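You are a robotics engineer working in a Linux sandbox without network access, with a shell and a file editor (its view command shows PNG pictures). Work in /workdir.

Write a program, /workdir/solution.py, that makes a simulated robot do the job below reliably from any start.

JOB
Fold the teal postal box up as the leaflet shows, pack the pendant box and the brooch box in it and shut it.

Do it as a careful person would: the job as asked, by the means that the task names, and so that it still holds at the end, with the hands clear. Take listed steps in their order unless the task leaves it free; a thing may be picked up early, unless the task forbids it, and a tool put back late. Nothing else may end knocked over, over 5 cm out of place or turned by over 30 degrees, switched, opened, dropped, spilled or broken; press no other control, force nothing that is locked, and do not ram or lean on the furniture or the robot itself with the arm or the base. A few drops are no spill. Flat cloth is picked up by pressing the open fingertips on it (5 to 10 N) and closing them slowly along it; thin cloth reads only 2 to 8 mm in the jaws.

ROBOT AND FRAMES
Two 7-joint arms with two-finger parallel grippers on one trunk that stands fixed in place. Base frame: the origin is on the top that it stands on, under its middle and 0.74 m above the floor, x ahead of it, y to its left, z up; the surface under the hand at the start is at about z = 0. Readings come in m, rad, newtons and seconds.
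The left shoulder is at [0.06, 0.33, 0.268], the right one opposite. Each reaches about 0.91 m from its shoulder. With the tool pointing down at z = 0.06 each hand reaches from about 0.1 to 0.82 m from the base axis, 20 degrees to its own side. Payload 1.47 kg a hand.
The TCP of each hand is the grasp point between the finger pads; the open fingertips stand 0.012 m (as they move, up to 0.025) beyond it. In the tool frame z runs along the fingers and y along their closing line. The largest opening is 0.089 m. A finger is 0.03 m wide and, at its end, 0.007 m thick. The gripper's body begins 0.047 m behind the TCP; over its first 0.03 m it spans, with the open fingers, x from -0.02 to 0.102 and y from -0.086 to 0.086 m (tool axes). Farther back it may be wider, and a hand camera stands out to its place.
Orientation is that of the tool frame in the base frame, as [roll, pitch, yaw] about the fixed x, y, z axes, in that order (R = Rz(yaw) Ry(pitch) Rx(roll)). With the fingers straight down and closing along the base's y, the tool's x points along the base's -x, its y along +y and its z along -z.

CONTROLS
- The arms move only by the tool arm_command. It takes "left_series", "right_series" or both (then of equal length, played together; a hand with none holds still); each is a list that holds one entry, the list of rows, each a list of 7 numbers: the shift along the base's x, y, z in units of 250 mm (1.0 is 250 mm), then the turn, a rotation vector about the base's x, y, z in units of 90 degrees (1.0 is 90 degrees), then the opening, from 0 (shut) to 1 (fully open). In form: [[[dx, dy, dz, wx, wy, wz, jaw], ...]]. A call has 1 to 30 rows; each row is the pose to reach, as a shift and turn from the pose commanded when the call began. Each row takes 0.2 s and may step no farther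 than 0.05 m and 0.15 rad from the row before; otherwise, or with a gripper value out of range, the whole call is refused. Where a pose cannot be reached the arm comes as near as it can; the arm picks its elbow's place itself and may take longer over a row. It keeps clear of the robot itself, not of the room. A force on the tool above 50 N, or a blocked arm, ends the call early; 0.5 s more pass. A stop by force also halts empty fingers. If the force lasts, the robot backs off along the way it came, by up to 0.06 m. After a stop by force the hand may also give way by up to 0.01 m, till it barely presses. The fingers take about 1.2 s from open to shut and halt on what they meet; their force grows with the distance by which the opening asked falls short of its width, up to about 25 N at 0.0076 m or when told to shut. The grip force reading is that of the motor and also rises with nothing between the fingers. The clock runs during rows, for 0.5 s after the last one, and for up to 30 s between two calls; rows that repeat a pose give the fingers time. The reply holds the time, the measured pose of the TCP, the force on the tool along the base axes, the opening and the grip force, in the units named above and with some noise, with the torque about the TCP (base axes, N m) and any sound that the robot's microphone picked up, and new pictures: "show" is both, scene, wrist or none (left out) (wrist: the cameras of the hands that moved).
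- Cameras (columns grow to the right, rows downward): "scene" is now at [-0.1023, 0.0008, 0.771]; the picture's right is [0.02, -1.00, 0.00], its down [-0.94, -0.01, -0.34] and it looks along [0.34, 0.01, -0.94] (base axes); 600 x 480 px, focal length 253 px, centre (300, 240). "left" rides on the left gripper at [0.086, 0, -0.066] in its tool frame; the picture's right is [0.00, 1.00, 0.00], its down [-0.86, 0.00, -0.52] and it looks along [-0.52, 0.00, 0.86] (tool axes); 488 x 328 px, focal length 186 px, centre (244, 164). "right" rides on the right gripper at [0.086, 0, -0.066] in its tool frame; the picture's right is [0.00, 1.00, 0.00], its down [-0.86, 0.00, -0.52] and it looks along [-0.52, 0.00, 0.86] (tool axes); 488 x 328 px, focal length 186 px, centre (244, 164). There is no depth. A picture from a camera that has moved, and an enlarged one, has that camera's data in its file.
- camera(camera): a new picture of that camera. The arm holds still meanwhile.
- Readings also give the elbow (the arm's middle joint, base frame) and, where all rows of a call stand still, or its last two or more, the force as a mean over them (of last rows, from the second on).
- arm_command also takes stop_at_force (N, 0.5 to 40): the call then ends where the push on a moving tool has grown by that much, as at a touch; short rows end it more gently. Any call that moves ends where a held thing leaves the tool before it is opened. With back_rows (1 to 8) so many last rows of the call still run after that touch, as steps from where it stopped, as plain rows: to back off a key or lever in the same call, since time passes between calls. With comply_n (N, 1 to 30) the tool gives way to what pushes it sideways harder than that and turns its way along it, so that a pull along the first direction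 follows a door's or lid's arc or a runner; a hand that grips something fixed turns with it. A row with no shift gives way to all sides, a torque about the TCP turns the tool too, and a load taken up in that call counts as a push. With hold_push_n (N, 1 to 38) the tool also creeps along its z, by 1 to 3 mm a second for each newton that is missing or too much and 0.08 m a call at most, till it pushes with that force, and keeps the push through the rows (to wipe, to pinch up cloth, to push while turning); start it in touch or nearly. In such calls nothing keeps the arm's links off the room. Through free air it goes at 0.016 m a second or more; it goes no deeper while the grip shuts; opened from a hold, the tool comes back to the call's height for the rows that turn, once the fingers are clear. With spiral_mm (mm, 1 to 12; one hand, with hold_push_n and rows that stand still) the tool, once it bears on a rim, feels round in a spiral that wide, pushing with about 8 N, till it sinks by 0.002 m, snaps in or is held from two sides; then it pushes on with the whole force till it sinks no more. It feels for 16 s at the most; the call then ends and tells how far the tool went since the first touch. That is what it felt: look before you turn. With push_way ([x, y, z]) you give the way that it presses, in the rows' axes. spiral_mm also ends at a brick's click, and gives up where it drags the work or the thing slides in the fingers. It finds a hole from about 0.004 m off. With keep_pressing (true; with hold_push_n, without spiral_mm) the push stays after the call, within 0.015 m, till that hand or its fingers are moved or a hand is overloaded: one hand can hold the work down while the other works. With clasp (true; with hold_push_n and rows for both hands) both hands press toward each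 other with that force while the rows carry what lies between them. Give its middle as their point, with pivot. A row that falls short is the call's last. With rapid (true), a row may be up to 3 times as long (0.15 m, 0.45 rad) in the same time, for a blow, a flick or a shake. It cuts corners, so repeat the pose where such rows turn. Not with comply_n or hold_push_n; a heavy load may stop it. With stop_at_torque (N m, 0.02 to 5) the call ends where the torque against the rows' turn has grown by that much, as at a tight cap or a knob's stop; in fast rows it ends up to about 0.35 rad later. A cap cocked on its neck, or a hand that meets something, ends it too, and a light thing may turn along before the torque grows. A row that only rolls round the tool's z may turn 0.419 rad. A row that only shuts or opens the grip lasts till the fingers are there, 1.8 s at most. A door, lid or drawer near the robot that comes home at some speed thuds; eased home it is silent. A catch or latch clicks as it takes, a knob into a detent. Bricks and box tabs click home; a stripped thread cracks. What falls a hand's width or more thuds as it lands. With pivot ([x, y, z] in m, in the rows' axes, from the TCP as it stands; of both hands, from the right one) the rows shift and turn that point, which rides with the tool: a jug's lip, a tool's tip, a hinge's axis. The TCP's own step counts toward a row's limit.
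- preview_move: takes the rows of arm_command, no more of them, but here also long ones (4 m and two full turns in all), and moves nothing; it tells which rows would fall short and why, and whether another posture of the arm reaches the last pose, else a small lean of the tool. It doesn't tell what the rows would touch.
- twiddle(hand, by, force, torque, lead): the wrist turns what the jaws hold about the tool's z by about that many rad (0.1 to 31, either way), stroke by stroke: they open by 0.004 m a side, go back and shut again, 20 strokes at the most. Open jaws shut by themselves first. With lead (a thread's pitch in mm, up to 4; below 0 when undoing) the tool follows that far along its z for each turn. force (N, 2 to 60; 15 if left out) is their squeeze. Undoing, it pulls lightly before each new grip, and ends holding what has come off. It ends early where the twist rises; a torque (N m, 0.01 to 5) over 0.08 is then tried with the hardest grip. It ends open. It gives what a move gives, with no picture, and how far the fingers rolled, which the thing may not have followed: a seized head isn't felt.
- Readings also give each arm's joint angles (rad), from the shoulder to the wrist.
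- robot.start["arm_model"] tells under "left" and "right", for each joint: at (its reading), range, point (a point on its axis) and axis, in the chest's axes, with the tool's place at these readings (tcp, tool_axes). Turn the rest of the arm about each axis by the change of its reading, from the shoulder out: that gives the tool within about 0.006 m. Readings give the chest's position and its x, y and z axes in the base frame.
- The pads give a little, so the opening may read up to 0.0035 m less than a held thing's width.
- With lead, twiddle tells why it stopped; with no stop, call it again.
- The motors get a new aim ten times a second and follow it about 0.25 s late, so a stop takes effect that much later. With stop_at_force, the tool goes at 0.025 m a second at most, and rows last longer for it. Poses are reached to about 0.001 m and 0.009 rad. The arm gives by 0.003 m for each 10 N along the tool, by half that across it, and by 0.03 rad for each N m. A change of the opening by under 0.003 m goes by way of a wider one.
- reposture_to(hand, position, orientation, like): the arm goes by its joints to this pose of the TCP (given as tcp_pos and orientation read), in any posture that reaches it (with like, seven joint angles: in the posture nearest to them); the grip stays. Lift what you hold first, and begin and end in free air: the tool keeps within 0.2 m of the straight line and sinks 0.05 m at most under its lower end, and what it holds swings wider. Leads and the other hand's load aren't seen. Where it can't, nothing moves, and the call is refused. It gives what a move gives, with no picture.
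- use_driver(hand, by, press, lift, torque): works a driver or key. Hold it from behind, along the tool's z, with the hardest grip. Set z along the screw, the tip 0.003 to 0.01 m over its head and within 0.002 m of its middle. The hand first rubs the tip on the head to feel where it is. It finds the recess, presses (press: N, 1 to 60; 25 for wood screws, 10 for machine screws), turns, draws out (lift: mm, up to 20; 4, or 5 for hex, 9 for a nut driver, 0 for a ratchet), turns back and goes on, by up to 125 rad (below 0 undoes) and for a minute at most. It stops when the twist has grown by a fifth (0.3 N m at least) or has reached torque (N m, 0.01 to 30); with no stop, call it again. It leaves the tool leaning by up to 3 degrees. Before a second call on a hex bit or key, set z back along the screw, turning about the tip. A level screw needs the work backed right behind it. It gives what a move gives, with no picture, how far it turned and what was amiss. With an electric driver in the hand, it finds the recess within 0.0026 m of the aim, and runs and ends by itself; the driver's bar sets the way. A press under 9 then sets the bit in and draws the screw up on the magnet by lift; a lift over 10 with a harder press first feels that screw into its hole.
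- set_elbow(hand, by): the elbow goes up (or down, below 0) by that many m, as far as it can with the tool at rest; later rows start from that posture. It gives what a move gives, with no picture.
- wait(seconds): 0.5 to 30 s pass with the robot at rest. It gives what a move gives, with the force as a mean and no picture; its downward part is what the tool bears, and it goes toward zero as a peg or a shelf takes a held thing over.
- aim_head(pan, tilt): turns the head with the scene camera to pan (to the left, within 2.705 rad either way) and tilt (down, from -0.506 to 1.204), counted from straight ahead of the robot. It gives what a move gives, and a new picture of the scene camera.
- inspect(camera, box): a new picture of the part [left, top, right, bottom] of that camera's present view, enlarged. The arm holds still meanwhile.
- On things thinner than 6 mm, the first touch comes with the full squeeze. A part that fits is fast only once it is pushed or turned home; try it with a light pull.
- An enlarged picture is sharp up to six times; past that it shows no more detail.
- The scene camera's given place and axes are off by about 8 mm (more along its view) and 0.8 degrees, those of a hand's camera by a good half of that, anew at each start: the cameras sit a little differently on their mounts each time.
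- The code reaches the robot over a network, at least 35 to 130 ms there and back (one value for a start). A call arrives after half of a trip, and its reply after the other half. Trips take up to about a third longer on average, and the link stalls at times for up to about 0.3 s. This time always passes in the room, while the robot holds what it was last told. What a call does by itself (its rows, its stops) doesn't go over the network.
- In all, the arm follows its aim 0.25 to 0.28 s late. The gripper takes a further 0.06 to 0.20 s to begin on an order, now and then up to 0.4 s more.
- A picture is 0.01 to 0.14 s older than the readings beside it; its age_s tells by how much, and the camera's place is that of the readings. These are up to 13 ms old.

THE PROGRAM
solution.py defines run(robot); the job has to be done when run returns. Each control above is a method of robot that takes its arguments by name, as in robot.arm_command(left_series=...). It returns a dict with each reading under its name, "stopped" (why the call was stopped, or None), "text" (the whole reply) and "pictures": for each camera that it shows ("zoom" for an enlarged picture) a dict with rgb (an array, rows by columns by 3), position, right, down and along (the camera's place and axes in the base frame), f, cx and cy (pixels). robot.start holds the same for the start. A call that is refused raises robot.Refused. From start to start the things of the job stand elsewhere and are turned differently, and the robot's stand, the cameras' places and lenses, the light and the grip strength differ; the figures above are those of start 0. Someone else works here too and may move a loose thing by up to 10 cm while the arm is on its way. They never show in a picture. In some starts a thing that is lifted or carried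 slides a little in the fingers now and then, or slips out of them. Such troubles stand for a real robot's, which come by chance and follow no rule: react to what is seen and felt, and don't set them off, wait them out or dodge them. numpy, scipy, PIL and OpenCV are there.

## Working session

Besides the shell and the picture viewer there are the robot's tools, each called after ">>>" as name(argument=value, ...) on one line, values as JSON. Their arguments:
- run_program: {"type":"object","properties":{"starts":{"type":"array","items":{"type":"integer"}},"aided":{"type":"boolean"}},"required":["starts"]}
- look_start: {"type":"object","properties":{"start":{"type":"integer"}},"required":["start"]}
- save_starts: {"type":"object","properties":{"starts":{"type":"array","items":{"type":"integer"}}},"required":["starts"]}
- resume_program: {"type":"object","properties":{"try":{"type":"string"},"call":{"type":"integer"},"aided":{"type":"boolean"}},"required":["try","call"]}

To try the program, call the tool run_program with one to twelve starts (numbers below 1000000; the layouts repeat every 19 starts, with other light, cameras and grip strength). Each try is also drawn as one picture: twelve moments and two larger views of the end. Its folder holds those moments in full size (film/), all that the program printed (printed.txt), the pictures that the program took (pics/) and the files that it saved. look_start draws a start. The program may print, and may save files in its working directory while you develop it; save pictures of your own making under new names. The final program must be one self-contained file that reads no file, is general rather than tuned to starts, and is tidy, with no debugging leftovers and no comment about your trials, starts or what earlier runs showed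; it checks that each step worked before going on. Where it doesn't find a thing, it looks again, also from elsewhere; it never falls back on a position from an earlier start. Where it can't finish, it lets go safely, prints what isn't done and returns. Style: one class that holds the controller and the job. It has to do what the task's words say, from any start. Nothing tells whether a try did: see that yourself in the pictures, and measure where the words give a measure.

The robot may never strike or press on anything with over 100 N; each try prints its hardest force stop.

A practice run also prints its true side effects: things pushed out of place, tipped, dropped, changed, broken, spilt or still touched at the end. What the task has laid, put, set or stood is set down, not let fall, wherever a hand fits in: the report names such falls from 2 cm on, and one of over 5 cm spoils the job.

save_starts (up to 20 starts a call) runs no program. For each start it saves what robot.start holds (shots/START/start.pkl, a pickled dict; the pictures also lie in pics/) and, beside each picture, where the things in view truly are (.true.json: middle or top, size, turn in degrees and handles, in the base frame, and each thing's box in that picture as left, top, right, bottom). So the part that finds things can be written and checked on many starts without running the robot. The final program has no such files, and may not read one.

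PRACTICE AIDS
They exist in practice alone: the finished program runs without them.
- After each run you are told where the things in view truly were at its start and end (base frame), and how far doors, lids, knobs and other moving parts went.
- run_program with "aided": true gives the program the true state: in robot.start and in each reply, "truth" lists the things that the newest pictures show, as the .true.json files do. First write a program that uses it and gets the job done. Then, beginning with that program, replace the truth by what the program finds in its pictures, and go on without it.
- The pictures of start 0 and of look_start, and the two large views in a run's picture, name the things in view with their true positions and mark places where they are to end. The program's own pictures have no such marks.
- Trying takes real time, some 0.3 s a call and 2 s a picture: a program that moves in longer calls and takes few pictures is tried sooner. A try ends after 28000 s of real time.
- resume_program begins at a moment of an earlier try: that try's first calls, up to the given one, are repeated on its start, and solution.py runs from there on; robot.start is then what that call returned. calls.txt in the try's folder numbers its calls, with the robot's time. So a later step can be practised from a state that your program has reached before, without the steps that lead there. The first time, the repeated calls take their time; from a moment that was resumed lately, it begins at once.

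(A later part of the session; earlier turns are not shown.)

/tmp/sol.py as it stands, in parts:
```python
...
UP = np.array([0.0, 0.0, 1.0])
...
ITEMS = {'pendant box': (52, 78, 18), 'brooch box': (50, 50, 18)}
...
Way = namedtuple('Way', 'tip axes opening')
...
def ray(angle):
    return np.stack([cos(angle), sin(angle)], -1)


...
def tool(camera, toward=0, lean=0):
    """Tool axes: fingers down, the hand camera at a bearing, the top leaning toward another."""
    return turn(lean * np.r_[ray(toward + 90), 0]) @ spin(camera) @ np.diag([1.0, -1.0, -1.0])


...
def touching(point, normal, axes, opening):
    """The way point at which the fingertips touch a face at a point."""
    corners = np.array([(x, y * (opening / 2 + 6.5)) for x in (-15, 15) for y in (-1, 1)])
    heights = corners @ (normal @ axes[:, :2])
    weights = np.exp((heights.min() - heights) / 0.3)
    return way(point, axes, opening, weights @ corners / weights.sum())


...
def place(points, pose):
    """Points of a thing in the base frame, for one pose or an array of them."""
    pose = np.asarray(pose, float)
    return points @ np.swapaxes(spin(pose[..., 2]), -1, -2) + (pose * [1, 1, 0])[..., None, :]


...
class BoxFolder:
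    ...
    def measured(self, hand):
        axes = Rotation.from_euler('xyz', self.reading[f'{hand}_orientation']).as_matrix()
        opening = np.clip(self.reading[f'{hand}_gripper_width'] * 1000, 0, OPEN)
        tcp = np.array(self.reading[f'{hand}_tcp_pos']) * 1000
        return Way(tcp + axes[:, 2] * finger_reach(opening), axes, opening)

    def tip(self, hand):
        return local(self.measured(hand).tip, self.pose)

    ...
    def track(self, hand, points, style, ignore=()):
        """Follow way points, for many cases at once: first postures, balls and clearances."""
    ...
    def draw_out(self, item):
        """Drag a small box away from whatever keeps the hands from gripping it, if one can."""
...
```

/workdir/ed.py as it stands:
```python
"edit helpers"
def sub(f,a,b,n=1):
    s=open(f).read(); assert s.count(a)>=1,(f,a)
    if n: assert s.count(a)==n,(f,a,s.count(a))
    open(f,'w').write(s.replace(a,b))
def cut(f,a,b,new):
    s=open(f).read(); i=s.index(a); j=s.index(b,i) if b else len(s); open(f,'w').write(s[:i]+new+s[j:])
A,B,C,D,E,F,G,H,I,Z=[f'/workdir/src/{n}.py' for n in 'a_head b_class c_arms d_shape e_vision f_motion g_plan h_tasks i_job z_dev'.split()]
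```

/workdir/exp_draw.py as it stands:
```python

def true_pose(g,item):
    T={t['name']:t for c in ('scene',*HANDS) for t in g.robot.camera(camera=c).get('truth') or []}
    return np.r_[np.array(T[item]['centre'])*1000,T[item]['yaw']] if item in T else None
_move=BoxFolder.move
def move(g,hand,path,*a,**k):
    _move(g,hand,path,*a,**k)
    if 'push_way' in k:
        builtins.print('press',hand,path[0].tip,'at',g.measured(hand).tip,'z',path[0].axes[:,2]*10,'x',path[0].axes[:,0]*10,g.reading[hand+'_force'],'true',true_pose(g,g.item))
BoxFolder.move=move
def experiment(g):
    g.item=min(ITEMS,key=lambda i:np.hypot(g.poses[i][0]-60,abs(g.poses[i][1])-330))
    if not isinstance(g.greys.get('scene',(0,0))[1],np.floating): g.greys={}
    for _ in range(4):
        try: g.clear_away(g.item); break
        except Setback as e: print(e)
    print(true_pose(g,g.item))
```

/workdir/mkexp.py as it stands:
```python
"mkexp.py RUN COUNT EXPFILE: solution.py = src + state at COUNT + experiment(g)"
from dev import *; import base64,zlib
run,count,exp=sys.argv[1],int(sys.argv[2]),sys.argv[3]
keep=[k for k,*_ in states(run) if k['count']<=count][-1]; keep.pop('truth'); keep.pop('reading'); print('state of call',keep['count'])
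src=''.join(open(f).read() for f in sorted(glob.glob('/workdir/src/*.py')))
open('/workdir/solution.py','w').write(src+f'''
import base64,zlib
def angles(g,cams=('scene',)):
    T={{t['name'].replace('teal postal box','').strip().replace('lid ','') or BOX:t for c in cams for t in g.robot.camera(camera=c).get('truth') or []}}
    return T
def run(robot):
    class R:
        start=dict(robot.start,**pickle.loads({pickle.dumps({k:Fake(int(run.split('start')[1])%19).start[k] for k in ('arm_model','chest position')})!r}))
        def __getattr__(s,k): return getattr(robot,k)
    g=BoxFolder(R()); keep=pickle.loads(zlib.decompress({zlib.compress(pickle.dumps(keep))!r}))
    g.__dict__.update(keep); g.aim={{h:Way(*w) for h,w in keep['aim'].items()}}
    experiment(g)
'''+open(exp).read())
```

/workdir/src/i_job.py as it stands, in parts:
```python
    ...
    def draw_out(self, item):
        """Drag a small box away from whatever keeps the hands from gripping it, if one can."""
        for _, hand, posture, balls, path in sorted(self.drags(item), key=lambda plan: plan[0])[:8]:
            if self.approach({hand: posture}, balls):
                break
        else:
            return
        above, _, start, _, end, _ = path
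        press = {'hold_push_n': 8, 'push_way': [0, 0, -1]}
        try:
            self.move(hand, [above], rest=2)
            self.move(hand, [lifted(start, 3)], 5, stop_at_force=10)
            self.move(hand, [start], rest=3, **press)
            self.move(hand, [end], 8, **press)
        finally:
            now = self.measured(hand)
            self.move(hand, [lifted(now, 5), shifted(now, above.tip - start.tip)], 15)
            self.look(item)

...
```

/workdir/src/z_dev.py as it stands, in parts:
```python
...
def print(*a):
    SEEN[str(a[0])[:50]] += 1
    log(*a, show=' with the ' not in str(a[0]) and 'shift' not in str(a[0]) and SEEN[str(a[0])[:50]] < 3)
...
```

>>> resume_program(try="097_start570002", call=75, aided=true)

```text
start 570002: the program ran to its end; ended at 194 s after 41 calls; force stops 0; side effects: none; picture: runs/098_start570002/film.png
truly, at the start (base frame, m): teal postal box middle [0.146, 0.003, 0.002], turned -87.0 degrees; pendant box middle [0.139, 0.24, 0.009], turned -75.0 degrees; teal postal box inside top [0.147, 0.003, 0.003], turned -87.0 degrees; brooch box middle [0.175, -0.277, 0.009], turned 39.0 degrees; postal box leaflet middle [0.547, -0.033, 0.133], turned -76.0 degrees; teal postal box right lid wing middle [0.321, -0.087, 0.002], turned to 0.0 degrees (shut 90.0, open 0.0); teal postal box left lid wing middle [0.311, 0.11, 0.002], turned to 0.0 degrees (shut 90.0, open 0.0); teal postal box lid flap middle [0.391, 0.016, 0.002], turned to 0.0 degrees (shut 90.0, open 0.0); teal postal box right back ear middle [0.237, -0.101, 0.002], turned to 0.0 degrees (shut 90.0, open 0.0); teal postal box lid middle [0.314, 0.012, 0.002], turned to -0.0 degrees (shut 90.0, open 0.0); teal postal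 box left back ear middle [0.226, 0.116, 0.002], turned to 0.0 degrees (shut 90.0, open 0.0); teal postal box back wall middle [0.232, 0.008, 0.002], turned to -0.0 degrees (shut 90.0, open 0.0); teal postal box right side middle [0.151, -0.106, 0.002], turned to 0.0 degrees (shut 90.0, open 0.0); teal postal box left side middle [0.14, 0.112, 0.002], turned to 0.0 degrees (shut 90.0, open 0.0); teal postal box left front ear middle [0.051, 0.107, 0.002], turned to -0.0 degrees (shut 90.0, open 0.0); teal postal box right front ear middle [0.062, -0.11, 0.002], turned to -0.0 degrees (shut 90.0, open 0.0)
truly, at the end (base frame, m): teal postal box middle [0.146, 0.003, 0.002], turned -87.0 degrees; pendant box middle [0.549, 0.398, 0.009], turned -135.0 degrees; teal postal box inside top [0.147, 0.003, 0.003], turned -87.0 degrees; brooch box middle [0.45, 0.35, 0.009], turned 45.0 degrees; teal postal box left lid wing middle [0.311, 0.11, 0.002], turned to 0.0 degrees (shut 90.0, open 0.0); teal postal box left back ear middle [0.226, 0.116, 0.002], turned to 0.0 degrees (shut 90.0, open 0.0); teal postal box lid flap middle [0.391, 0.016, 0.002], turned to 0.0 degrees (shut 90.0, open 0.0); teal postal box lid middle [0.314, 0.012, 0.002], turned to -0.0 degrees (shut 90.0, open 0.0); postal box leaflet middle [0.547, -0.033, 0.133], turned -76.0 degrees; teal postal box left side middle [0.14, 0.112, 0.002], turned to 0.0 degrees (shut 90.0, open 0.0); teal postal box back wall middle [0.232, 0.008, 0.002], turned to -0.0 degrees (shut 90.0, open 0.0)
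truly, parts that move: teal postal box right lid wing turns from 90 (shut) to 0 (open) degrees: 0 at the start, 0 to 0 on the way, 0 at the end; teal postal box left lid wing turns from 90 (shut) to 0 (open) degrees: 0 at the start, 0 to 0 on the way, 0 at the end; teal postal box lid flap turns from 90 (shut) to 0 (open) degrees: 0 at the start, 0 to 0 on the way, 0 at the end; teal postal box right back ear turns from 90 (shut) to 0 (open) degrees: 0 at the start, 0 to 0 on the way, 0 at the end; teal postal box lid turns from 90 (shut) to 0 (open) degrees: -0 at the start, -0 to -0 on the way, -0 at the end; teal postal box left back ear turns from 90 (shut) to 0 (open) degrees: 0 at the start, 0 to 0 on the way, 0 at the end; teal postal box back wall turns from 90 (shut) to 0 (open) degrees: -0 at the start, -0 to -0 on the way, -0 at the end; teal postal box right side turns from 90 (shut) to 0 (open) degrees: 0 at the start, 0 to 0 on the way, 0 at the end
press right [  77.7 -242.8   25.5] at [  78.1 -242.8   21.4] z [-7.6 -4.4 -4.7] x [ 5.  -8.7 -0. ] [1.5, 0.6, 1.9] true [  76. -264.    9.   38.]
press right [ 141.4 -179.1   25.5] at [ 140.9 -179.    19.9] z [-7.6 -4.4 -4.7] x [ 5.  -8.7 -0. ] [0.6, -0.6, 7.4] true [ 138. -200.    9.   38.]
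[450. 350.   9.  45.]
```

```bash
cd /workdir && export OMP_NUM_THREADS=1 && python - <<'E'
from ed import *
sub(I,"self.move(hand, [start], rest=3, **press)","self.move(hand, [start], rest=7, **press)")
E
python mkexp.py 075_start26 51 exp_draw.py
```

```text
state of call 51
```

>>> resume_program(try="075_start26", call=51, aided=true)

```text
refused: try: one of 097_start96, 097_start93, 097_start79, 097_start109, 097_start97, 097_start535, 097_start80, 097_start516, 097_start570002, 097_start514, 097_start106, 098_start570002
```

```bash
cd /workdir && export OMP_NUM_THREADS=1 && python - <<'E'
s=open('exp_draw.py').read()
s=s[:s.index('def experiment')]+'''
def experiment(g):
    g.item='brooch box'; g.draw_out(g.item)
    for g.item,hand in (('brooch box','right'),('pendant box','left')):
      for lean,roll in ((0,0),(25,90),(45,0),(45,180),(62,180),(62,270)):
        def drags(item):
            start, half = g.poses[item], np.divide(ITEMS[item], (2, 2, 1))
            home=np.array((300,-330) if hand=='right' else (400,380))
            for k in sorted(range(8),key=lambda k:np.linalg.norm(start[:2]+60*ray(start[2]+45*k)-home)):
              for off in (0,45,-45,90,-90):
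                spot=place(np.r_[ray(45*k).round(),1][None]*(half-(8,8,0)),start)[0]; b=start[2]+45*k
                t,ax,_=touching(spot,UP,tool(b+off+roll,b+off,lean),4); pull=np.r_[60*ray(b),0]
                path=[Way((t+sh*pull+back*(UP-ax[:,2]))[None],ax[None],4) for sh,back in ((0,55),(0,25),(0,0),(.5,0),(1,0),(1,55))]
                f,B,room=g.track(hand,path,(0,0),[item])
                if room.min()>8:
                    builtins.print(item,lean,roll,k,off); yield 0,hand,f[0],B[0],[Way(p.tip[0],ax,4) for p in path]; return
        g.drags=drags
        try: g.draw_out(g.item)
        except Setback as e: builtins.print(e)
'''
s=s.replace("path[0].tip,'at',g.measured(hand).tip,'z',path[0].axes[:,2]*10,'x',path[0].axes[:,0]*10,","g.measured(hand).tip,")
open('exp_draw2.py','w').write(s)
E
python mkexp.py 097_start570002 75 exp_draw2.py
```

```text
state of call 75
```

>>> resume_program(try="097_start570002", call=75, aided=true)

```text
start 570002: the program ran to its end; ended at 390 s after 222 calls; force stops 0; side effects: none; picture: runs/099_start570002/film.png
truly, at the start (base frame, m): teal postal box middle [0.146, 0.003, 0.002], turned -87.0 degrees; pendant box middle [0.139, 0.24, 0.009], turned -75.0 degrees; teal postal box inside top [0.147, 0.003, 0.003], turned -87.0 degrees; brooch box middle [0.175, -0.277, 0.009], turned 39.0 degrees; postal box leaflet middle [0.547, -0.033, 0.133], turned -76.0 degrees; teal postal box right lid wing middle [0.321, -0.087, 0.002], turned to 0.0 degrees (shut 90.0, open 0.0); teal postal box left lid wing middle [0.311, 0.11, 0.002], turned to 0.0 degrees (shut 90.0, open 0.0); teal postal box lid flap middle [0.391, 0.016, 0.002], turned to 0.0 degrees (shut 90.0, open 0.0);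 teal postal box right back ear middle [0.237, -0.101, 0.002], turned to 0.0 degrees (shut 90.0, open 0.0); teal postal box lid middle [0.314, 0.012, 0.002], turned to -0.0 degrees (shut 90.0, open 0.0); teal postal box left back ear middle [0.226, 0.116, 0.002], turned to 0.0 degrees (shut 90.0, open 0.0); teal postal box back wall middle [0.232, 0.008, 0.002], turned to -0.0 degrees (shut 90.0, open 0.0); teal postal box right side middle [0.151, -0.106, 0.002], turned to 0.0 degrees (shut 90.0, open 0.0); teal postal box left side middle [0.14, 0.112, 0.002], turned to 0.0 degrees (shut 90.0, open 0.0); teal postal box left front ear middle [0.051, 0.107, 0.002], turned to -0.0 degrees (shut 90.0, open 0.0); teal postal box right front ear middle [0.062, -0.11, 0.002], turned to -0.0 degrees (shut 90.0, open 0.0)
truly, at the end (base frame, m): teal postal box middle [0.146, 0.003, 0.002], turned -87.0 degrees; pendant box middle [0.333, 0.346, 0.009], turned -135.0 degrees; teal postal box inside top [0.147, 0.003, 0.003], turned -87.0 degrees; brooch box middle [0.29, -0.341, 0.009], turned 36.0 degrees; teal postal box left lid wing middle [0.311, 0.11, 0.002], turned to 0.0 degrees (shut 90.0, open 0.0); teal postal box right lid wing middle [0.321, -0.087, 0.002], turned to 0.0 degrees (shut 90.0, open 0.0); teal postal box right back ear middle [0.237, -0.101, 0.002], turned to 0.0 degrees (shut 90.0, open 0.0); teal postal box left back ear middle [0.226, 0.116, 0.002], turned to 0.0 degrees (shut 90.0, open 0.0); teal postal box right side middle [0.151, -0.106, 0.002], turned to 0.0 degrees (shut 90.0, open 0.0); teal postal box lid flap middle [0.391, 0.016, 0.002], turned to 0.0 degrees (shut 90.0, open 0.0); teal postal box left side middle [0.14, 0.112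, 0.002], turned to 0.0 degrees (shut 90.0, open 0.0); postal box leaflet middle [0.547, -0.033, 0.133], turned -76.0 degrees; teal postal box lid middle [0.314, 0.012, 0.002], turned to -0.0 degrees (shut 90.0, open 0.0); teal postal box right front ear middle [0.062, -0.11, 0.002], turned to -0.0 degrees (shut 90.0, open 0.0); teal postal box back wall middle [0.232, 0.008, 0.002], turned to -0.0 degrees (shut 90.0, open 0.0)
truly, parts that move: teal postal box right lid wing turns from 90 (shut) to 0 (open) degrees: 0 at the start, 0 to 0 on the way, 0 at the end; teal postal box left lid wing turns from 90 (shut) to 0 (open) degrees: 0 at the start, 0 to 0 on the way, 0 at the end; teal postal box lid flap turns from 90 (shut) to 0 (open) degrees: 0 at the start, 0 to 0 on the way, 0 at the end; teal postal box right back ear turns from 90 (shut) to 0 (open) degrees: 0 at the start, 0 to 0 on the way, 0 at the end; teal postal box lid turns from 90 (shut) to 0 (open) degrees: -0 at the start, -0 to -0 on the way, -0 at the end; teal postal box left back ear turns from 90 (shut) to 0 (open) degrees: 0 at the start, 0 to 0 on the way, 0 at the end; teal postal box back wall turns from 90 (shut) to 0 (open) degrees: -0 at the start, -0 to -0 on the way, -0 at the end; teal postal box right side turns from 90 (shut) to 0 (open) degrees: 0 at the start, 0 to 0 on the way, 0 at the end
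press right [  78.  -242.6   20.2] [0.8, 1.4, 7.1] true [  75. -263.    9.   38.]
press right [ 139.6 -181.2   20.1] [-1.5, -3.1, 7.5] true [ 136. -202.    9.   37.]
brooch box 25 90 6 45
press right [ 142.  -214.3   17.9] [2.6, -0.9, 6.4] true [ 135. -200.    9.   37.]
press right [ 176.1 -262.1   17.6] [-0.3, 2.6, 7.9] true [ 168. -246.    9.   37.]
brooch box 45 0 6 0
press right [ 172.3 -252.9   28.5] [-0.5, 1.8, 7.7] true [ 170. -246.    9.   37.]
press right [ 208.3 -300.5   26.8] [0.9, -0.2, -0.4] true [ 191. -275.    9.   37.]
brooch box 45 180 7 -45
press right [ 209.3 -269.7   28.5] [0.0, 1.0, 7.7] true [ 191. -276.    9.   37.]
press right [ 267.9 -278.    28.5] [-1.7, 1.5, 8.7] true [ 246. -283.    9.   37.]
brooch box 62 180 7 -45
press right [ 268.  -280.8   31.1] [0.1, 1.1, 8.2] true [ 246. -283.    9.   37.]
press right [ 326.3 -289.9   31.3] [-2.8, -2.1, 7.3] true [ 303. -292.    9.   37.]
brooch box 62 270 5 90
press right [ 298.7 -316.2   24.3] [1.1, -0.8, 8.3] true [ 301. -292.    9.   36.]
press right [ 289.2 -374.7   20.2] [0.4, 1.9, 6.8] true [ 290. -341.    9.   36.]
pendant box 0 0 3 45
press left [515.1 408.   17.8] [-0.8, -0.2, 7.7] true [ 551.  397.    9. -135.]
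press left [458.5 407.3  18.1] [3.2, 0.2, 6.8] true [ 496.  396.    9. -135.]
pendant box 25 90 3 90
press left [463.3 413.7  18. ] [0.4, -2.5, 6.4] true [ 497.  400.    9. -135.]
press left [404.8 414.6  17.8] [1.8, -0.7, 6.8] true [ 439.  401.    9. -135.]
pendant box 45 0 4 0
press left [433.9 398.   28.5] [-2.8, 0.7, 11.6] true [ 440.  400.    9. -134.]
press left [393.5 354.4  28.5] [0.7, 2.0, 7.4] true [ 399.  351.    9. -136.]
pendant box 45 180 3 90
press left [364.7 371.5  28.6] [-0.9, -1.9, 7.3] true [ 399.  351.    9. -136.]
press left [307.2 372.4  28.6] [2.9, 2.2, 8.7] true [ 342.  352.    9. -135.]
pendant box 62 180 5 0
press left [349.  325.5  31.2] [-1.8, 0.1, 10.6] true [ 341.  352.    9. -135.]
press left [347.3 267.3  31.1] [-1.0, 2.1, 10.8] true [ 339.  296.    9. -135.]
pendant box 62 270 1 -90
press left [327.3 331.8  24.4] [0.8, -0.4, 6.1] true [ 338.  296.    9. -135.]
press left [325.7 392.   20.7] [0.1, -0.9, 1.7] true [ 333.  346.    9. -135.]
```

```bash
cd /workdir && cp old/final_089.py solution.py; grep -E "^(52[0-9]|53[0-9]|54[0-9]|55[0-9]|56[0-9]) " runs/097_start97/trace.txt | cut -c1-100; echo; grep -E "^(42[6-9]|43[0-9]|44[0-9]|45[0-9]|46[0-9]) " runs/097_start109/trace.txt | cut -c1-100
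```

```text
520 r [  0.4 163.2  17.3] w42 [ 0.1 -1.  -0.3] [ 0.6 -0.7 -0.4] 1.12 -0.17 -0.13 2.92 1.16 0.34 1.09
521 r [ -0.6 163.3   9.1] w42 [-0.3  0.1 -0.3] [-3.1 -1.   4.9] 1.14 -0.13 -0.14 2.90 1.25 0.33 1.01
522 r [ -0.1 163.4   8.8] w43 [ 0.3  1.5 -0.9] [-3.3 -2.5 10.8] 1.14 -0.12 -0.14 2.90 1.24 0.34 1.02
523 r [ -0.  163.4   8.7] w43 [ 0.3 -0.4 -1.1] [-3.7 -4.  14.6] 1.14 -0.12 -0.14 2.90 1.24 0.34 1.01
524 r [  0.2 163.6   8.6] w44 [ 0.2  0.8 -0.1] [-4.2 -6.  23. ] 1.14 -0.12 -0.14 2.90 1.24 0.34 1.02
525 r [  0.4 163.5   8.5] w45 [ 0.3 -1.3  0. ] [-6.6 -3.4 24. ] 1.14 -0.12 -0.14 2.90 1.23 0.34 1.02
526 r [  0.7 163.6   8.3] w45 [-0.5 -0.5 -0.4] [-7.9 -6.3 31.6] 1.13 -0.11 -0.14 2.89 1.22 0.35 1.03
527 r [ -0.9 163.7   8.2] w45 [-0.8  0.1  0.4] [-2.7 -7.  29.5] 1.15 -0.12 -0.13 2.90 1.29 0.32 0.99
531 l [ -1.7 288.    9.3] w25 [-0.6  0.3  0. ] [-2.7 -6.6 30.9] 0.29 -0.23 1.04 2.85 0.48 0.45 2.82
532 l [ -0.7 286.1   0.4] w25 [0.  0.9 3. ] [-2.6 -6.6 33.1] 0.22 -0.17 1.10 2.85 0.41 0.39 2.87
533 l [ -0.8 281.1   0.5] w25 [-0.2 -0.3 -0.6] [ 0.1 -2.7  6. ] 0.19 -0.15 1.11 2.84 0.37 0.39 2.89
535 l [ -1.5 282.6 154.5] w31 [-0.2 -0.9 -0.4] [-0.3 -3.3  6.8] 0.45 -0.72 0.71 2.66 0.50 1.11 2.73
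536 r [  0.5 161.6 152.8] w48 [ 0.1  0.4 -0.5] [-0.2 -0.6 -0.4] 0.79 -0.72 0.04 2.88 0.53 0.85 1.69
545 r [  0.2 163.8 154.4] w44 [ 0.9 -0.  -0.3] [-0.8  0.4 -0.5] 0.79 -0.70 0.03 2.87 0.53 0.86 1.69
546 r [  0.1 163.9  15.8] w44 [-0.2 -0.5  0. ] [-0.8 -0.4  0.3] 1.08 -0.16 -0.09 2.91 1.19 0.35 1.06
547 r [ -0.  163.7   9.2] w45 [-0.4  0.3 -0.4] [-1.8 -0.2  4.1] 1.09 -0.12 -0.09 2.90 1.25 0.34 1.00
548 r [  0.1 163.8   9. ] w45 [ 0.1  0.4 -0.4] [-2.4 -1.1  8.6] 1.09 -0.12 -0.09 2.90 1.25 0.34 1.00
549 r [  0.3 163.8   8.8] w46 [-0.1 -0.1  0.4] [-3.4 -2.  11.7] 1.09 -0.12 -0.10 2.90 1.25 0.34 1.00
550 r [  0.5 163.9   8.6] w46 [ 0.1  0.4 -0.5] [-3.8 -3.1 20.5] 1.09 -0.12 -0.10 2.89 1.24 0.35 1.00
551 r [  0.8 163.9   8.4] w47 [0.9 0.4 0. ] [-6.1 -4.7 28.8] 1.09 -0.11 -0.10 2.89 1.24 0.35 1.01
552 r [ -0.4 164.    8.1] w47 [ 0.8  0.5 -0.7] [-1.9 -7.6 29.3] 1.10 -0.12 -0.09 2.90 1.29 0.33 0.99
556 l [ -1.3 283.8   8.5] w25 [-0.1 -0.7  0.6] [-2.2 -8.6 28.1] 0.25 -0.21 1.07 2.84 0.45 0.45 2.84
557 l [ -1.2 284.4   0.4] w25 [0.8 0.  4.1] [-1.3 -8.5 29.6] 0.20 -0.16 1.11 2.85 0.39 0.39 2.88
558 l [ -0.3 279.    0.3] w25 [-1.7 13.2 16. ] [-2.6 -8.9 27.5] 0.15 -0.13 1.14 2.83 0.33 0.40 2.92
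559 l [ -0.2 279.    0.3] w26 [-2.1 18.5 24. ] [-1.8 -8.3 27.7] 0.15 -0.13 1.14 2.83 0.33 0.40 2.92
560 l [  0.2 279.    0.3] w24 [-0.7  3.   0.9] [-1.8 -6.9 28.8] 0.15 -0.14 1.14 2.83 0.34 0.40 2.91
561 l [  0.1 279.    0.3] w25 [ 0.9 10.6  6.5] [-2.  -7.8 28.6] 0.14 -0.13 1.15 2.82 0.32 0.41 2.93
562 l [  0.2 278.9   1. ] w24 [-2.2  8.2 -0.2] [-1.1 -8.1 28.1] 0.14 -0.13 1.14 2.82 0.32 0.41 2.92
563 l [  0.2 278.9   0.8] w25 [ 1.3 17.8  9.1] [-2.5 -7.6 28.2] 0.13 -0.13 1.15 2.81 0.30 0.42 2.94
564 l [ -0.1 247.5  28.6] w25 [-0.1  2.4  1.7] [-2.3 -7.8 27.3] 0.24 -0.22 1.07 2.78 0.46 0.43 2.83
565 l [  0.1 243.2  26.9] w25 [0.2 4.4 1.9] [-1.1 -8.4 27.5] 0.23 -0.20 1.07 2.79 0.46 0.39 2.83

426 r [-60.1 180.7 139.7] w25 [ 0.1  0.6 -0.3] [-0.5 -0.8  0.4] 0.95 0.14 -0.04 2.06 0.01 0.94 -0.09
427 r [-61.1 181.4  10.9] w25 [0.5 0.7 0.3] [ 0.3  0.4 -0.2] 0.92 0.38 -0.02 2.16 0.01 0.60 -0.10
428 r [-60.8 180.7   3.1] w25 [ 0.   0.4 -1. ] [0.8 2.2 4.5] 0.92 0.40 -0.02 2.15 0.01 0.58 -0.10
429 r [-60.8 180.7   3.1] w25 [0.4 0.3 0.1] [0.6 3.  4. ] 0.92 0.40 -0.02 2.15 0.01 0.58 -0.10
430 r [-60.7 180.7   3. ] w26 [-0.4  0.7 -0.1] [-1.4  3.3  7.5] 0.92 0.40 -0.02 2.16 0.01 0.58 -0.09
431 r [-60.6 180.7   2.8] w26 [ 0.3 -0.1  0.3] [ 0.1  5.  12.4] 0.92 0.40 -0.02 2.15 0.01 0.58 -0.09
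432 r [-60.5 180.6   2.6] w27 [0.4 0.  0.5] [ 0.3  8.7 19.5] 0.93 0.40 -0.02 2.15 0.01 0.58 -0.09
433 r [-60.7 180.5   2.7] w27 [-0.8 -1.  -0.8] [ 0.2 11.7 25.3] 0.93 0.40 -0.02 2.15 0.01 0.58 -0.09
434 r [-59.9 180.2   2.7] w28 [ 0.2  0.5 -1.1] [-5.2 -3.9 19.4] 0.93 0.39 -0.02 2.18 -0.00 0.55 -0.0
438 l [140.9 180.6   8.3] w25 [-0.5  0.   0.3] [-5.3 -4.1 18.9] 1.65 -0.75 -1.15 3.07 -1.07 0.78 -2.
439 l [141.6 180.    0.2] w25 [ 3.  -1.3  8.7] [-4.7 -2.8 19.5] 1.67 -0.69 -1.19 3.07 -1.11 0.72 -2.
440 l [138.2 179.9   0.4] w25 [-0.2 -0.2  0. ] [0.7 1.1 2.1] 1.68 -0.68 -1.20 3.06 -1.10 0.72 -2.15
442 l [137.5 179.9 139.9] w31 [ 0.2 -0.1  0.6] [1.3 0.6 2.8] 1.61 -1.17 -0.68 2.89 -0.63 1.36 -2.26
443 r [-59.6 182.5 138.8] w32 [-0.3 -0.8  0.3] [-0.2  0.1 -1. ] 0.92 0.13 -0.00 2.09 -0.01 0.91 -0.0
452 r [-59.1 180.7 136.9] w24 [-0.3  0.9  0.4] [-0.1 -1.   0. ] 0.91 0.15 -0.00 2.06 0.00 0.93 -0.08
453 r [-59.7 180.9   9.5] w24 [ 0.5 -0.3  0.4] [-0.3 -0.7  0.3] 0.90 0.38 0.01 2.16 -0.01 0.60 -0.08
454 r [-59.8 180.5   3.1] w24 [ 0.7 -0.6  0.4] [-0.1  1.5  2.9] 0.90 0.40 0.01 2.15 -0.01 0.58 -0.08
455 r [-59.8 180.5   3.1] w24 [-0.1 -0.1 -0.5] [0.3 2.2 4.9] 0.90 0.40 0.01 2.15 -0.01 0.58 -0.08
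456 r [-59.8 180.4   2.9] w24 [-0.8  0.8  1.2] [0.8 4.6 9.1] 0.90 0.40 0.01 2.15 -0.01 0.58 -0.08
457 r [-59.9 180.3   2.9] w24 [ 0.1 -0.2 -0.4] [ 0.4  5.7 11.4] 0.90 0.40 0.01 2.15 -0.01 0.58 -0.08
458 r [-60.1 180.1   2.7] w24 [ 0.3 -0.4  0.4] [ 1.4  8.7 18.9] 0.89 0.40 0.01 2.15 -0.01 0.58 -0.08
459 r [-60.  180.1   2.7] w25 [ 1.  -0.4  0.1] [ 0.4 11.8 26.5] 0.89 0.40 0.01 2.15 -0.01 0.58 -0.08
460 r [-59.3 180.2   2.8] w25 [ 0.1  0.7 -0.4] [-2.7 -3.5 23.8] 0.90 0.39 0.01 2.18 -0.02 0.55 -0.07
464 l [142.3 179.8   7.7] w25 [ 0.2  0.4 -0.3] [-1.2 -3.5 23. ] 1.62 -0.73 -1.12 3.08 -1.06 0.76 -2.
465 l [141.1 181.9   0.4] w25 [ 0.6 -0.4  1.2] [-2.4 -3.1 23.1] 1.66 -0.67 -1.16 3.07 -1.09 0.70 -2.
466 l [141.  182.    0.4] w25 [ 3.4 -1.5  7.4] [-3.3 -2.8 23.3] 1.66 -0.67 -1.16 3.07 -1.08 0.70 -2.
467 l [134.1 181.3   0.4] w25 [ 9.4 -0.7 12.3] [-2.6 -4.2 23.1] 1.71 -0.65 -1.20 3.04 -1.09 0.70 -2.
468 l [134.  181.6   0.4] w26 [17.9 -2.5 21.3] [-2.3 -3.8 23.4] 1.72 -0.65 -1.20 3.04 -1.07 0.70 -2.
469 l [134.  181.5   0.5] w26 [14.8 -3.6 11. ] [-3.8 -3.2 23.1] 1.72 -0.65 -1.20 3.04 -1.07 0.70 -2.
```

```bash
cd /workdir && cat src/h_tasks.py
```

```text
    # Holding and touching

    def hover(self, shape=None):
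        """A height at which the fingers clear the box."""
        return max(100, *(self.surface(BOX, folds={**(shape or {}), 'reared': reared})[:, 2].max()
                          + 30 for reared in (0, 1)))

    @staticmethod
    def holds_at(spots, aways):
        """Kinds of hold, leaning away or upright, each at all of some spots, the best first."""
        kinds = [(away + behind, away, lean, 44) for away in aways
                 for behind, lean in ((0, 24), (0, 12), (180, 18))]
        kinds += [(camera, 0, 0, 24) for camera in (0, 90, 180, 270)]
        return [[touching((*spot, CARD), UP, tool(*kind), opening) for spot in spots]
                for *kind, opening in kinds]

    def with_holds(self, works, shapes, holds):
        """Options that pair each path with holds that keep clear of it and of the box."""
        points = np.concatenate([self.surface(BOX, folds=shapes[i]) for i in (1, -1)])
        standing = as_balls(points[points[:, 2] > 14])
        height = max(self.hover(shapes[i]) for i in (0, -1))
        holds = [[[raised(hold, height), hold] for hold in kind
                  if gap(self.hand_balls(hold), standing) > -3
                  and (self.hand_balls(hold)[4:] @ [0, 0, 1, -1]).min() > 8] for kind in holds]
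        options = []
        for path, act in works:
            busy = np.array([self.hand_balls(point) for point in spaced(path, 40, 15)])
            for kind in holds:
                apart = [hold for hold in kind if gap(self.hand_balls(hold[1]), busy).min() > 3
                         and gap(self.hand_balls(hold[0]), busy[[0, -1]]).min() > SHYNESS + 3]
                options += [Option(hold, path, act) for hold in apart[:1]]
        return options

    def hold(self, hand, path, against=None, force=28, steady=False):
        """Press the box down with one hand, braced against a push that is to come.

        A steady hold is kept by the robot's force control, so that it outlasts a stop.
        """
        self.go(hand, path[:1])
        self.go(hand, [lifted(path[-1], 8)], 5, stop_at_force=12)
        depth = 1
        for _ in range(8):
            self.go(hand, [lifted(path[-1], -depth)], 4, rest=2)
            lack = force - self.force(hand)[2]
            if -6 < lack < 3:
                break
            # The arm's stiffness varies tenfold with its posture, so the steps begin small.
            stiffness = max((force - lack) / max(depth, 1), 1)
            depth += np.clip(lack / stiffness, -2, np.clip(0.6 * depth, 1.2, 5))
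        pinned = self.measured(hand).tip
        if lack > 0.3 * force or abs(pinned[2] - path[-1].tip[2]) > 7:
            raise Setback(f'the {hand} hand does not hold the box down')
        if against is not None:
            brace = np.clip((self.force(hand) + 6 * against) * [1, 1, 0] / 1.3, -10, 10)
            self.go(hand, [lifted(shifted(path[-1], brace), -1.2 * depth)], 2, rest=2)
            self.note(BOX, self.pose + (self.measured(hand).tip - pinned) * [1, 1, 0])
        if steady:
            self.move(hand, [self.aim[hand]], rest=3, hold_push_n=force, keep_pressing=True,
                      push_way=[0, 0, -1])
        if self.box_has_moved():
            raise Setback(f'the box is not in its place under the {hand} hand')

    def bite(self, hand, edge, out, camera, force):
        """Press the sides of the fingers against an edge on the table, so as to lift it.

        Gives how far out the edge really is, and how far in and up the hand must aim from there.
        """
        def at(outside, height):
            return [touching(edge + outside * out + height * UP, out, tool(camera), 25)]

        self.go(hand, at(8, 60) + at(8, 8))
        for height in (-0.5, -1.5):
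            self.go(hand, at(8, height), 4, rest=2)
            if self.force(hand)[2] > 2:
                break
        idle, start = self.force(hand) @ out, self.tip(hand)
        if self.measured(hand).tip[2] > 1.8:
            raise Setback('the fingers came down on the card')
        for outside in (-3, -6, -9):
            self.go(hand, at(outside, -0.5), 3, rest=2)
            if self.force(hand) @ out - idle > 3:
                break
        else:
            raise Setback('no edge was felt')
        shift, depth, height = 8 + (self.tip(hand) - start) @ out, force / 2.2, -1.5
        for _ in range(5):
            self.go(hand, at(shift - depth, height), 2, rest=3)
            lack, support = force + idle - self.force(hand) @ out, self.force(hand)[2]
            above = (self.tip(hand) - start)[2]
            if abs(lack) < 2 and above < 0.6 and support < 5:
                break
            depth += np.clip(lack / 2, -3, 3)
            height += -above - 0.5 if above > 0.4 else np.clip((support - 2) / 4, 0, 3)
        return shift, depth, height + 0.5

    def pinch(self, hand, width):
        self.set_jaws(hand, 0, rest=3)
        found = self.measured(hand).opening
        if not width - 5 < found < width + 3:
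            raise Setback(f'the fingers closed to {found:.0f} mm, not to {width:.0f} mm')

    # Folding a panel up from the table

    @staticmethod
    def arc(hinge, outward, length, camera, angle, depth=0, lift=0):
        """Where the fingers push a panel: on its edge till it stands, then on its face."""
        out = np.r_[ray(outward), 0]
        axes = tool(camera, outward, np.interp(angle, (60, 130), (0, 10)))
        if angle <= 90:
            short = length < 60
            far = (length * cos(angle) + 1.5 * sin(angle)
                   - depth * np.interp(angle, (20, 60) if short else (30, 70), (1, 0)))
            under = np.interp(angle, (0, 15, 40, 90), (0, 0.7, 5, 7) if short else (0, 0.7, 2, 5))
            lift *= np.interp(angle, (10, 25) if short and lift > 0 else (40, 70), (1, 0))
            high = length * sin(angle) - under + lift
            return touching(hinge + far * out + high * UP, out, axes, 25)
        normal = out * sin(angle) - UP * cos(angle)
        far = length - np.interp(angle, (90, 110), (7, 12))
        return touching(hinge + (out * cos(angle) + UP * sin(angle)) * far + 1.5 * (normal + UP),
                        normal, axes, 25)

    def crease_task(self, crease, options, shapes, least):
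        """The task to make a crease keep an angle; the more tries it took, the less will do."""
        name = f'fold the {crease}'
        return Task(name, options, shapes,
                    shapes[0][crease] >= least - np.clip(3 * self.tries[name] - 3, 0, 9))

    def fold_task(self, crease, outward, length, end, least, holds, shape, force=14, dwell=1,
                  offsets=(0,)):
        """Fold a crease so far that it keeps at least some angle when it has sprung back."""
        reared = float(PANELS[crease].hinge[1] > 60)
        kept = 0.6 * (end - 15) + dwell / 4
        shapes = [shape] + [{**shape, 'reared': reared, crease: angle}
                            for angle in (*range(0, min(end, 110), 12), kept)]
        options, out = [], np.r_[ray(outward), 0]
        for offset in offsets:
            aside = offset * ray(outward + 90)
            hinge = np.r_[PANELS[crease].hinge + aside, 0]
            works = []
            for camera in (outward, outward + 180):
                arc = partial(self.arc, hinge, outward, length, camera)
                path = [arc(0, -8), *map(arc, (30, 60, min(end, 90), end)), arc(end / 2 - 20, -12)]
                works.append(([raised(path[0], self.hover(shape)), *path,
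                               raised(path[-1], self.hover(shapes[-1]))],
                              partial(self.fold, crease, hinge, outward, length, camera, end,
                                      force, dwell)))
            along = np.r_[aside[0], max(aside[1], SLOTS), 0]
            options += self.with_holds(works, shapes, [
                [shifted(hold, along) for hold in kind] for kind in holds])
        return self.crease_task(crease, options, shapes, least)

    def fold(self, crease, hinge, outward, length, camera, end, force, dwell, hand, hold):
        out, start = np.r_[ray(outward), 0], self.folds[crease]
        self.hold(OTHER[hand], hold, out)
        shift = depth = lift = 0
        low = length * sin(start) < 18
        if low:
            shift, depth, lift = self.bite(hand, hinge + length * cos(start) * out, out, camera,
                                           force if start < 8 else force / 2)
        arc = partial(self.arc, hinge + shift * out, outward, length, camera)
        if not low:
            entry = lifted(arc(start, -12), -8)
            self.go(hand, [raised(entry, self.hover()), entry, lifted(arc(start), -8)], 20)
        angles = [angle for angle in (*range(5, 50, 5), *range(50, end, 10), end)
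                  if angle > min(start + 3, end - 1)]
        self.go(hand, [arc(angle, depth, lift) for angle in angles if angle <= 90],
                5 if length < 60 else 10, rest=1)
        if end > 90:
            self.go(hand, [arc(angle) for angle in angles if angle > 90], 10, rest=1)
        self.call('wait', seconds=dwell)
        loose = end / 2 - 20
        back = [arc(angle, 0, -5) for angle in np.arange(end - 12, loose, -12)] + [arc(loose, -12)]
        self.go(hand, [point._replace(opening=30) for point in back], 15)

    def side_task(self, name, shape):
        s = SIDE[name]
        holds = self.holds_at([(-u * s, 0) for u in (20, 35, 50, 62)], [90 + 90 * s])
        return self.fold_task(f'{name} side', 90 - 90 * s, 44.5, 142, 80, holds, shape, dwell=30,
                              offsets=(0, 30, -30))

    def wing_task(self, name, shape):
        s = SIDE[name]
        holds = self.holds_at([(-u * s, 181) for u in (20, 35, 50, 60)], [90 + 90 * s])
        return self.fold_task(f'{name} wing', 90 - 90 * s, 36.5, 172, 84, holds, shape)

    def flap_task(self, shape):
        """The flap is left springy, for its rubbing on the inner wall keeps the lid shut."""
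        holds = self.holds_at([(0, v) for v in (165, 150, 135, 124)], [270])
        return self.fold_task('flap', 90, 37, 100, 38, holds, shape)

    def back_wall_task(self, shape):
        """The back crease is the stiffest, so the body is reared up against the pinned wall."""
        holds = [[touching((0, 95, CARD), UP, tool(90, 90, 38), 20)]]
        return self.fold_task('back wall', 270, 129.5, 84, 25, holds, shape, force=9, dwell=8)

    # The ears

    def ear_path(self, s, t, camera, angle, outside=0):
        """Where the shut fingers push an ear, low down, so as not to bend the side out."""
        axes = tool(camera)
        along = np.array([-s * sin(angle), t * cos(angle), 0])
        normal = np.array([s * cos(angle), t * sin(angle), 0])
        x, y = np.abs(normal @ axes[:, :2])
        thick = max(15 * x + 10.5 * y, 8 * x + 16.5 * y)
        return way([89 * s, 61 * t, 12] + 38 * along + (1.5 + outside + thick) * normal, axes, 8)

    def ear_task(self, name, which, least, shape):
        s, t, crease = SIDE[name], 1 if which == 'back' else -1, f'{name} {which} ear'
        end = 168 if which == 'back' else 160
        shapes = [shape] + [{**shape, crease: angle} for angle in range(0, 110, 12)]
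        shapes.append({**shape, crease: 0.52 * end, f'{name} side': min(shape[f'{name} side'], 77)})
        start, works = max(shape[crease] - 25, 0), []
        for camera in 90 - 90 * s + np.array([0, 90, -90, 180]):
            at = partial(self.ear_path, s, t, camera)
            entry = at(start, 22 if start < 20 else 3)
            path = [raised(entry, 100), entry, at(90), at(end), at(55), raised(at(55), 100)]
            works.append((path, partial(self.ear, at, entry, start, end)))
        far = max(-30 * t, SLOTS)
        spots = [(-35 * s, 0), (-55 * s, 0), (-55 * s, far), (0, far), (-50 * s, 150)]
        options = self.with_holds(works, shapes, self.holds_at(spots, [90 + 90 * s, 180 + 90 * t]))
        return self.crease_task(crease, options, shapes, least)

    def ear(self, at, entry, start, end, hand, hold):
        self.hold(OTHER[hand], hold, force=18)
        self.go(hand, [raised(entry, 100), entry], 30)
        self.go(hand, [at(angle) for angle in (*np.arange(start, end, 15), end)], 12, rest=3)
        self.go(hand, [at(angle) for angle in (*range(end - 20, 60, -20), 55)], 25)

    def straighten_task(self, name, shape):
        """Folding its ears bends a side outward, which lifts their tips into the front's way."""
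        options = []
        for v, camera in itertools.product((0, 25, -25), (90, 270)):
            grip = way((88 * SIDE[name], v, 22), tool(camera), 50)
            options.append(Option(None, [raised(grip, 100), grip, raised(grip, 100)],
                                  partial(self.straighten, grip)))
        return self.crease_task(f'{name} side', options, [shape, {**shape, f'{name} side': 83}], 80)

    def straighten(self, grip, hand, _):
        self.go(hand, [raised(grip, 100)])
        self.go(hand, [grip], 5, stop_at_force=12)
        self.pinch(hand, CARD)
        self.call('wait', seconds=10)
        self.set_jaws(hand, grip.opening)

    # The front wall

    @staticmethod
    def front_edge(wall, top):
        """The lower corner of the inner wall's free edge, with its two creases bent."""
        far, high = (45.2 * ray(wall) + 6.5 * ray(wall + top / 2) + 43 * ray(wall + top)
                     + 1.5 * ray(wall + top - 90))
        return np.array([0, -64 - far, 1.5 + high])

    def curl_task(self, shape):
        """Lift the front off the table and curl it, far enough for the fingers to take it."""
        shapes = [shape] + [{**shape, 'front wall': wall, 'wall top': top}
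                            for wall in (0, 13, 26, 55, 40) for top in (0, 20, 65, 43)]
        out, works = np.array([0, -1, 0]), []
        for camera in (270, 90):
            over = [touching((0, v, z), out, tool(camera, 270, 20), 25) for v, z in
                    ((-85, 66), (-50, 68), (-36, 62), (-50, 72), (-90, 72), (-150, 70))]
            start = touching((0, -166, 0), out, tool(camera), 25)
            arc = partial(self.arc, np.array([0, -64, 0]), 270, 48, camera)
            path = [raised(start, 100), start, over[0], over[2], over[-1], arc(0, -54), arc(68),
                    raised(arc(10, -35), 100)]
            works.append((path, partial(self.curl, camera, over, arc)))
        options = self.with_holds(works, shapes, self.holds_at([(0, 38), (0, 48)], [90]))
        done = shape['front wall'] > 22 and shape['front wall'] + shape['wall top'] > 55
        return Task('curl the front wall', options, shapes, done)

    def curl(self, camera, over, arc, hand, hold):
        out = np.array([0, -1, 0])
        self.hold(OTHER[hand], hold, out)
        if self.folds['wall top'] < 30:
            edge = self.front_edge(self.folds['front wall'], self.folds['wall top'])
            if edge[2] < 18:
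                path = []
                shift, depth, lift = self.bite(hand, edge * [1, 1, 0], out, camera,
                                               11 if edge[2] < 6 else 6)
            else:
                shift, depth, lift = 0, 0, -8
                path = [touching(edge + far * out + lift * UP, out, tool(camera), 25)
                        for far in (12, -5)]
                self.go(hand, [raised(path[0], 100), path[0]])
            for angle in (3, 6, 9, 12, 16, 20, 25, 30):
                point = self.front_edge(angle, 2 * angle)
                if point[1] > edge[1] + 6 or edge[2] < 6:
                    point += ((shift - depth * np.interp(angle, (10, 25), (1, 0.6))) * out
                              + (lift - max(angle - 10, 0) / 2) * UP)
                    lean = max(angle - 12, 0) * 0.8
                    path.append(touching(point, out, tool(camera, 270, lean), 25))
            self.go(hand, path, 3)
            self.go(hand, over[:3], 6)
            self.go(hand, over[3:], 15)
        # The wall's top creases more readily than its foot, so the foot is folded once more.
        self.go(hand, [raised(arc(0, -54), 70), arc(0, -54, 4)], 20)
        self.go(hand, [arc(0, -15, 4)], 5, stop_at_force=12)
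        self.go(hand, [arc(angle, 3) for angle in range(5, 70, 7)], 5, rest=3)
        self.go(hand, [point._replace(opening=30) for point in (arc(45), arc(20, -35))], 15)

    def lock_task(self, shape):
        """Stand the front wall up, roll the inner wall over the ears and seat its tabs."""
        curl = self.curl_task(shape)
        if not curl.done:
            return curl
        shapes = [shape] + [{**shape, 'front wall': wall, 'wall top': top, 'inner wall': inner}
                            for wall in (30, 50, 70)
                            for top, inner in ((45, 0), (45, 25), (50, 50))]
        shapes.append({**shape, **LOCKED})
        works = []
        for camera in (0, 180):
            path = [way((0, -64 - far, z), tool(camera, 270, lean), opening,
                        (0, cos(camera) * opening / 2)) for far, z, lean, opening in (
                (122, 100, 40, 42), (120, 14, 40, 42), (100, 14, 40, 42), (85, 23, 40, 42),
                (60, 36, 40, 42), (12, 36, 40, 42), (3.5, 36, 40, 42), (3.5, 30, 38, 42),
                (3.5, 24, 35, 42), (2.5, 26, 26, 42), (2, 26, 18, 38), (2, 25, 9, 34),
                (2, 24, 0, 30), (2, 18, 0, 30), (2, 12, 0, 26), (2, 6, 0, 26))]
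            works.append(([*path[:2], path[6], path[-1], raised(path[-1], 100)],
                          partial(self.lock, path)))
        options = self.with_holds(works, shapes, self.holds_at([(0, 38), (0, 48)], [90]))
        return Task('lock the front wall', options, shapes, self.is_locked(shape))

    def lock(self, path, hand, hold):
        def upright(v, z, opening):
            return way((0, v, z), path[-1].axes, opening)

        self.hold(OTHER[hand], hold, steady=True)
        self.clicks = 0
        self.go(hand, path[:2], 30)
        self.go(hand, path[2:-3], 10, 5, rest=1)
        if self.tip(hand)[2] > path[-4].tip[2] + 8:
            raise Setback('the inner wall does not roll over the ears')
        self.go(hand, path[-3:], 5, stop_at_force=25)
        self.rise(OTHER[hand], 60)
        self.go(hand, [upright(-57, 6, 18), upright(-60, 7, 0)], 2, rest=3)
        self.pinch(hand, 9.5)
        self.go(hand, [upright(-60.5, 7, 30)], rest=1)
        self.go(hand, [upright(-60.5, 56, 30), upright(-53, 56, 4)], rest=2)
        self.go(hand, [upright(-53, 43, 4)], 3, rest=2)
        if self.clicks >= 2:  # both tabs are home
            self.folds = {**self.folds, **LOCKED}

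    # Setting the body down, and shutting the lid

    def lower_task(self, shape):
        """Rock the reared body back onto its floor, by one of its sides."""
        top, options = shape['back wall'], []
        for ahead, s, camera in itertools.product((0.5, 0, 1), (1, -1), (90, 270)):
            path = [way(turn((-angle, 0, 0)) @ (87 * s, -74, 22) + (0, 64, 1.5),
                        tool(camera, 90, angle - ahead * top), 36)
                    for angle in np.linspace(top, 0, 6)]
            entry, leave = (shifted(point, -50 * point.axes[:, 2]) for point in (path[0], path[-1]))
            path = [raised(entry, self.hover(shape)), entry, *path, leave, lifted(leave, 60)]
            options.append(Option(None, path, partial(self.lower, path)))
        shapes = [{**shape, 'reared': reared} for reared in (shape['reared'], 0.5, 0)]
        return Task('set the body down', options, shapes, not shape['reared'])

    def lower(self, path, hand, _):
        self.go(hand, path[:1])
        self.go(hand, path[1:3], 5, stop_at_force=12)
        self.pinch(hand, CARD)
        self.go(hand, [point._replace(opening=0) for point in path[3:-2]], 6, 3, holding=True)
        self.set_jaws(hand, 36)
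        self.go(hand, path[-2:], 20)

    @staticmethod
    def lid_path(u, camera, wall, lid):
        """The stretches of the way that shuts the lid, with the open fingers astride it.

        The rear finger pushes the lid over; the front one bends the flap and guides it in.
        """
        def on_lid(wall, slope, far):
            return (64, 1.5) + 45.3 * ray(wall) + far * ray(slope) + 1.5 * ray(slope - 90)

        def finger(point, lean, opening=88, which=1):
            return way((u, *point), tool(camera, 90, lean), opening,
                       (0, -which * cos(camera) * opening / 2))

        def pushing(slope, wall=None):
            slopes = (60, 70, 80, 90, 100, 110, 120, 130, 140, 148)
            usual, far, lean = (np.interp(slope, slopes, values) for values in (
                (60, 68, 76, 82, 86, 88, 90, 90, 90, 90), (101, 98, 92, 84, 76, 70, 68, 68, 68, 68),
                (28, 28, 28, 28, 27, 26, 24, 21, 17, 14)))
            wall = min(usual, slope) if wall is None else wall
            if slope <= 62:
                return finger(on_lid(wall, slope, 119.2) - 18 * ray(62), 28)
            return finger(on_lid(wall, slope, far), lean)

        def bending(wall, slope, flap):
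            rear = on_lid(wall, slope, 68)
            front = (on_lid(wall, slope, 117.7) - 1.5 * ray(slope - 90) + 29 * ray(slope + flap)
                     + 1.5 * ray(slope + flap - 90))
            run, climb = rear - front
            return finger(rear, -np.degrees(np.arctan2(climb, run)), np.hypot(run, climb))

        start = shifted(pushing(wall + lid, wall), 10 * np.r_[0, ray(-28)])
        entry = shifted(start, -65 * start.axes[:, 2])
        over = [pushing(slope) for slope in (*range(20, 150, 10), 148) if slope > wall + lid + 3]
        bend = [bending(*angles) for angles in
                ((89, 148, 47), (89, 148, 60), (89, 148, 72), (88, 149, 85), (87, 152, 97))]
        guide = [finger((v, z), lean, 56, -1) for v, z, lean in (
            (-47, 63, -11), (-47, 54, -15), (-48, 52, -10), (-50, 52, -5), (-56, 52, -2),
            (-64, 56, 8), (-90, 58, 12))]
        return [lifted(entry, 30), entry, start], over, bend, guide

    def shut_task(self, shape):
        options = []
        for s in (1, -1):
            hold = way((-25 * s, -70, 44), tool(270, 270, 32), 50)
            stretches = self.lid_path(48 * s, 90 - 90 * s, shape['back wall'], shape['lid'])
            entry, over, _, guide = stretches
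            away = guide[-1]._replace(tip=np.array([110 * s, -50, 110]))
            path = [*entry, *over[::3], *guide[1::5], away]
            act = partial(self.shut, stretches, away)
            options.append(Option([raised(hold, 130), hold], path, act))
        shapes = [shape] + [{**shape, 'back wall': wall, 'lid': lid}
                            for wall in (35, 50, 65, 80) for lid in (0, 20, 40, 60)]
        shapes += [{**shape, 'back wall': 88, 'lid': lid, 'flap': flap}
                   for lid, flap in ((60, 50), (75, 75), (85, 60), (92, 88))]
        return Task('shut the lid', options, shapes, shape['back wall'] + shape['lid'] > 174)

    def shut(self, stretches, away, hand, hold):
        entry, over, bend, guide = stretches
        self.hold(OTHER[hand], hold, force=22, steady=True)
        self.go(hand, entry, 20, rest=2)
        try:
            self.go(hand, over, 5, stop_at_force=20)
            self.tuck(hand, over[-1], bend, guide)
        except Setback:
            self.go(hand, [*over[::-1], *entry[::-1]], 10)
            raise
        self.call('wait', seconds=15)
        self.go(hand, [lifted(guide[-1], 15)], 4)
        self.go(hand, [away])

    def tuck(self, hand, start, bend, guide):
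        """Bend the flap and guide it in; from farther back, if its edge catches."""
        for inward, limit in ((0, 8), (4, 11), (4, 18)):
            bent, guided = ([shifted(point, (0, inward, 0)) for point in stretch]
                            for stretch in (bend, guide[:3]))
            reached = [start]
            try:
                for stretch, force in ((bent, 18), (guided + guide[3:], limit)):
                    self.go(hand, stretch, 2.5, 2, rest=2, stop_at_force=force)
                    reached += stretch
                return
            except Setback:
                self.go(hand, reached[::-1], 4, 3, rest=2)
        raise Setback('the flap does not go in')
```

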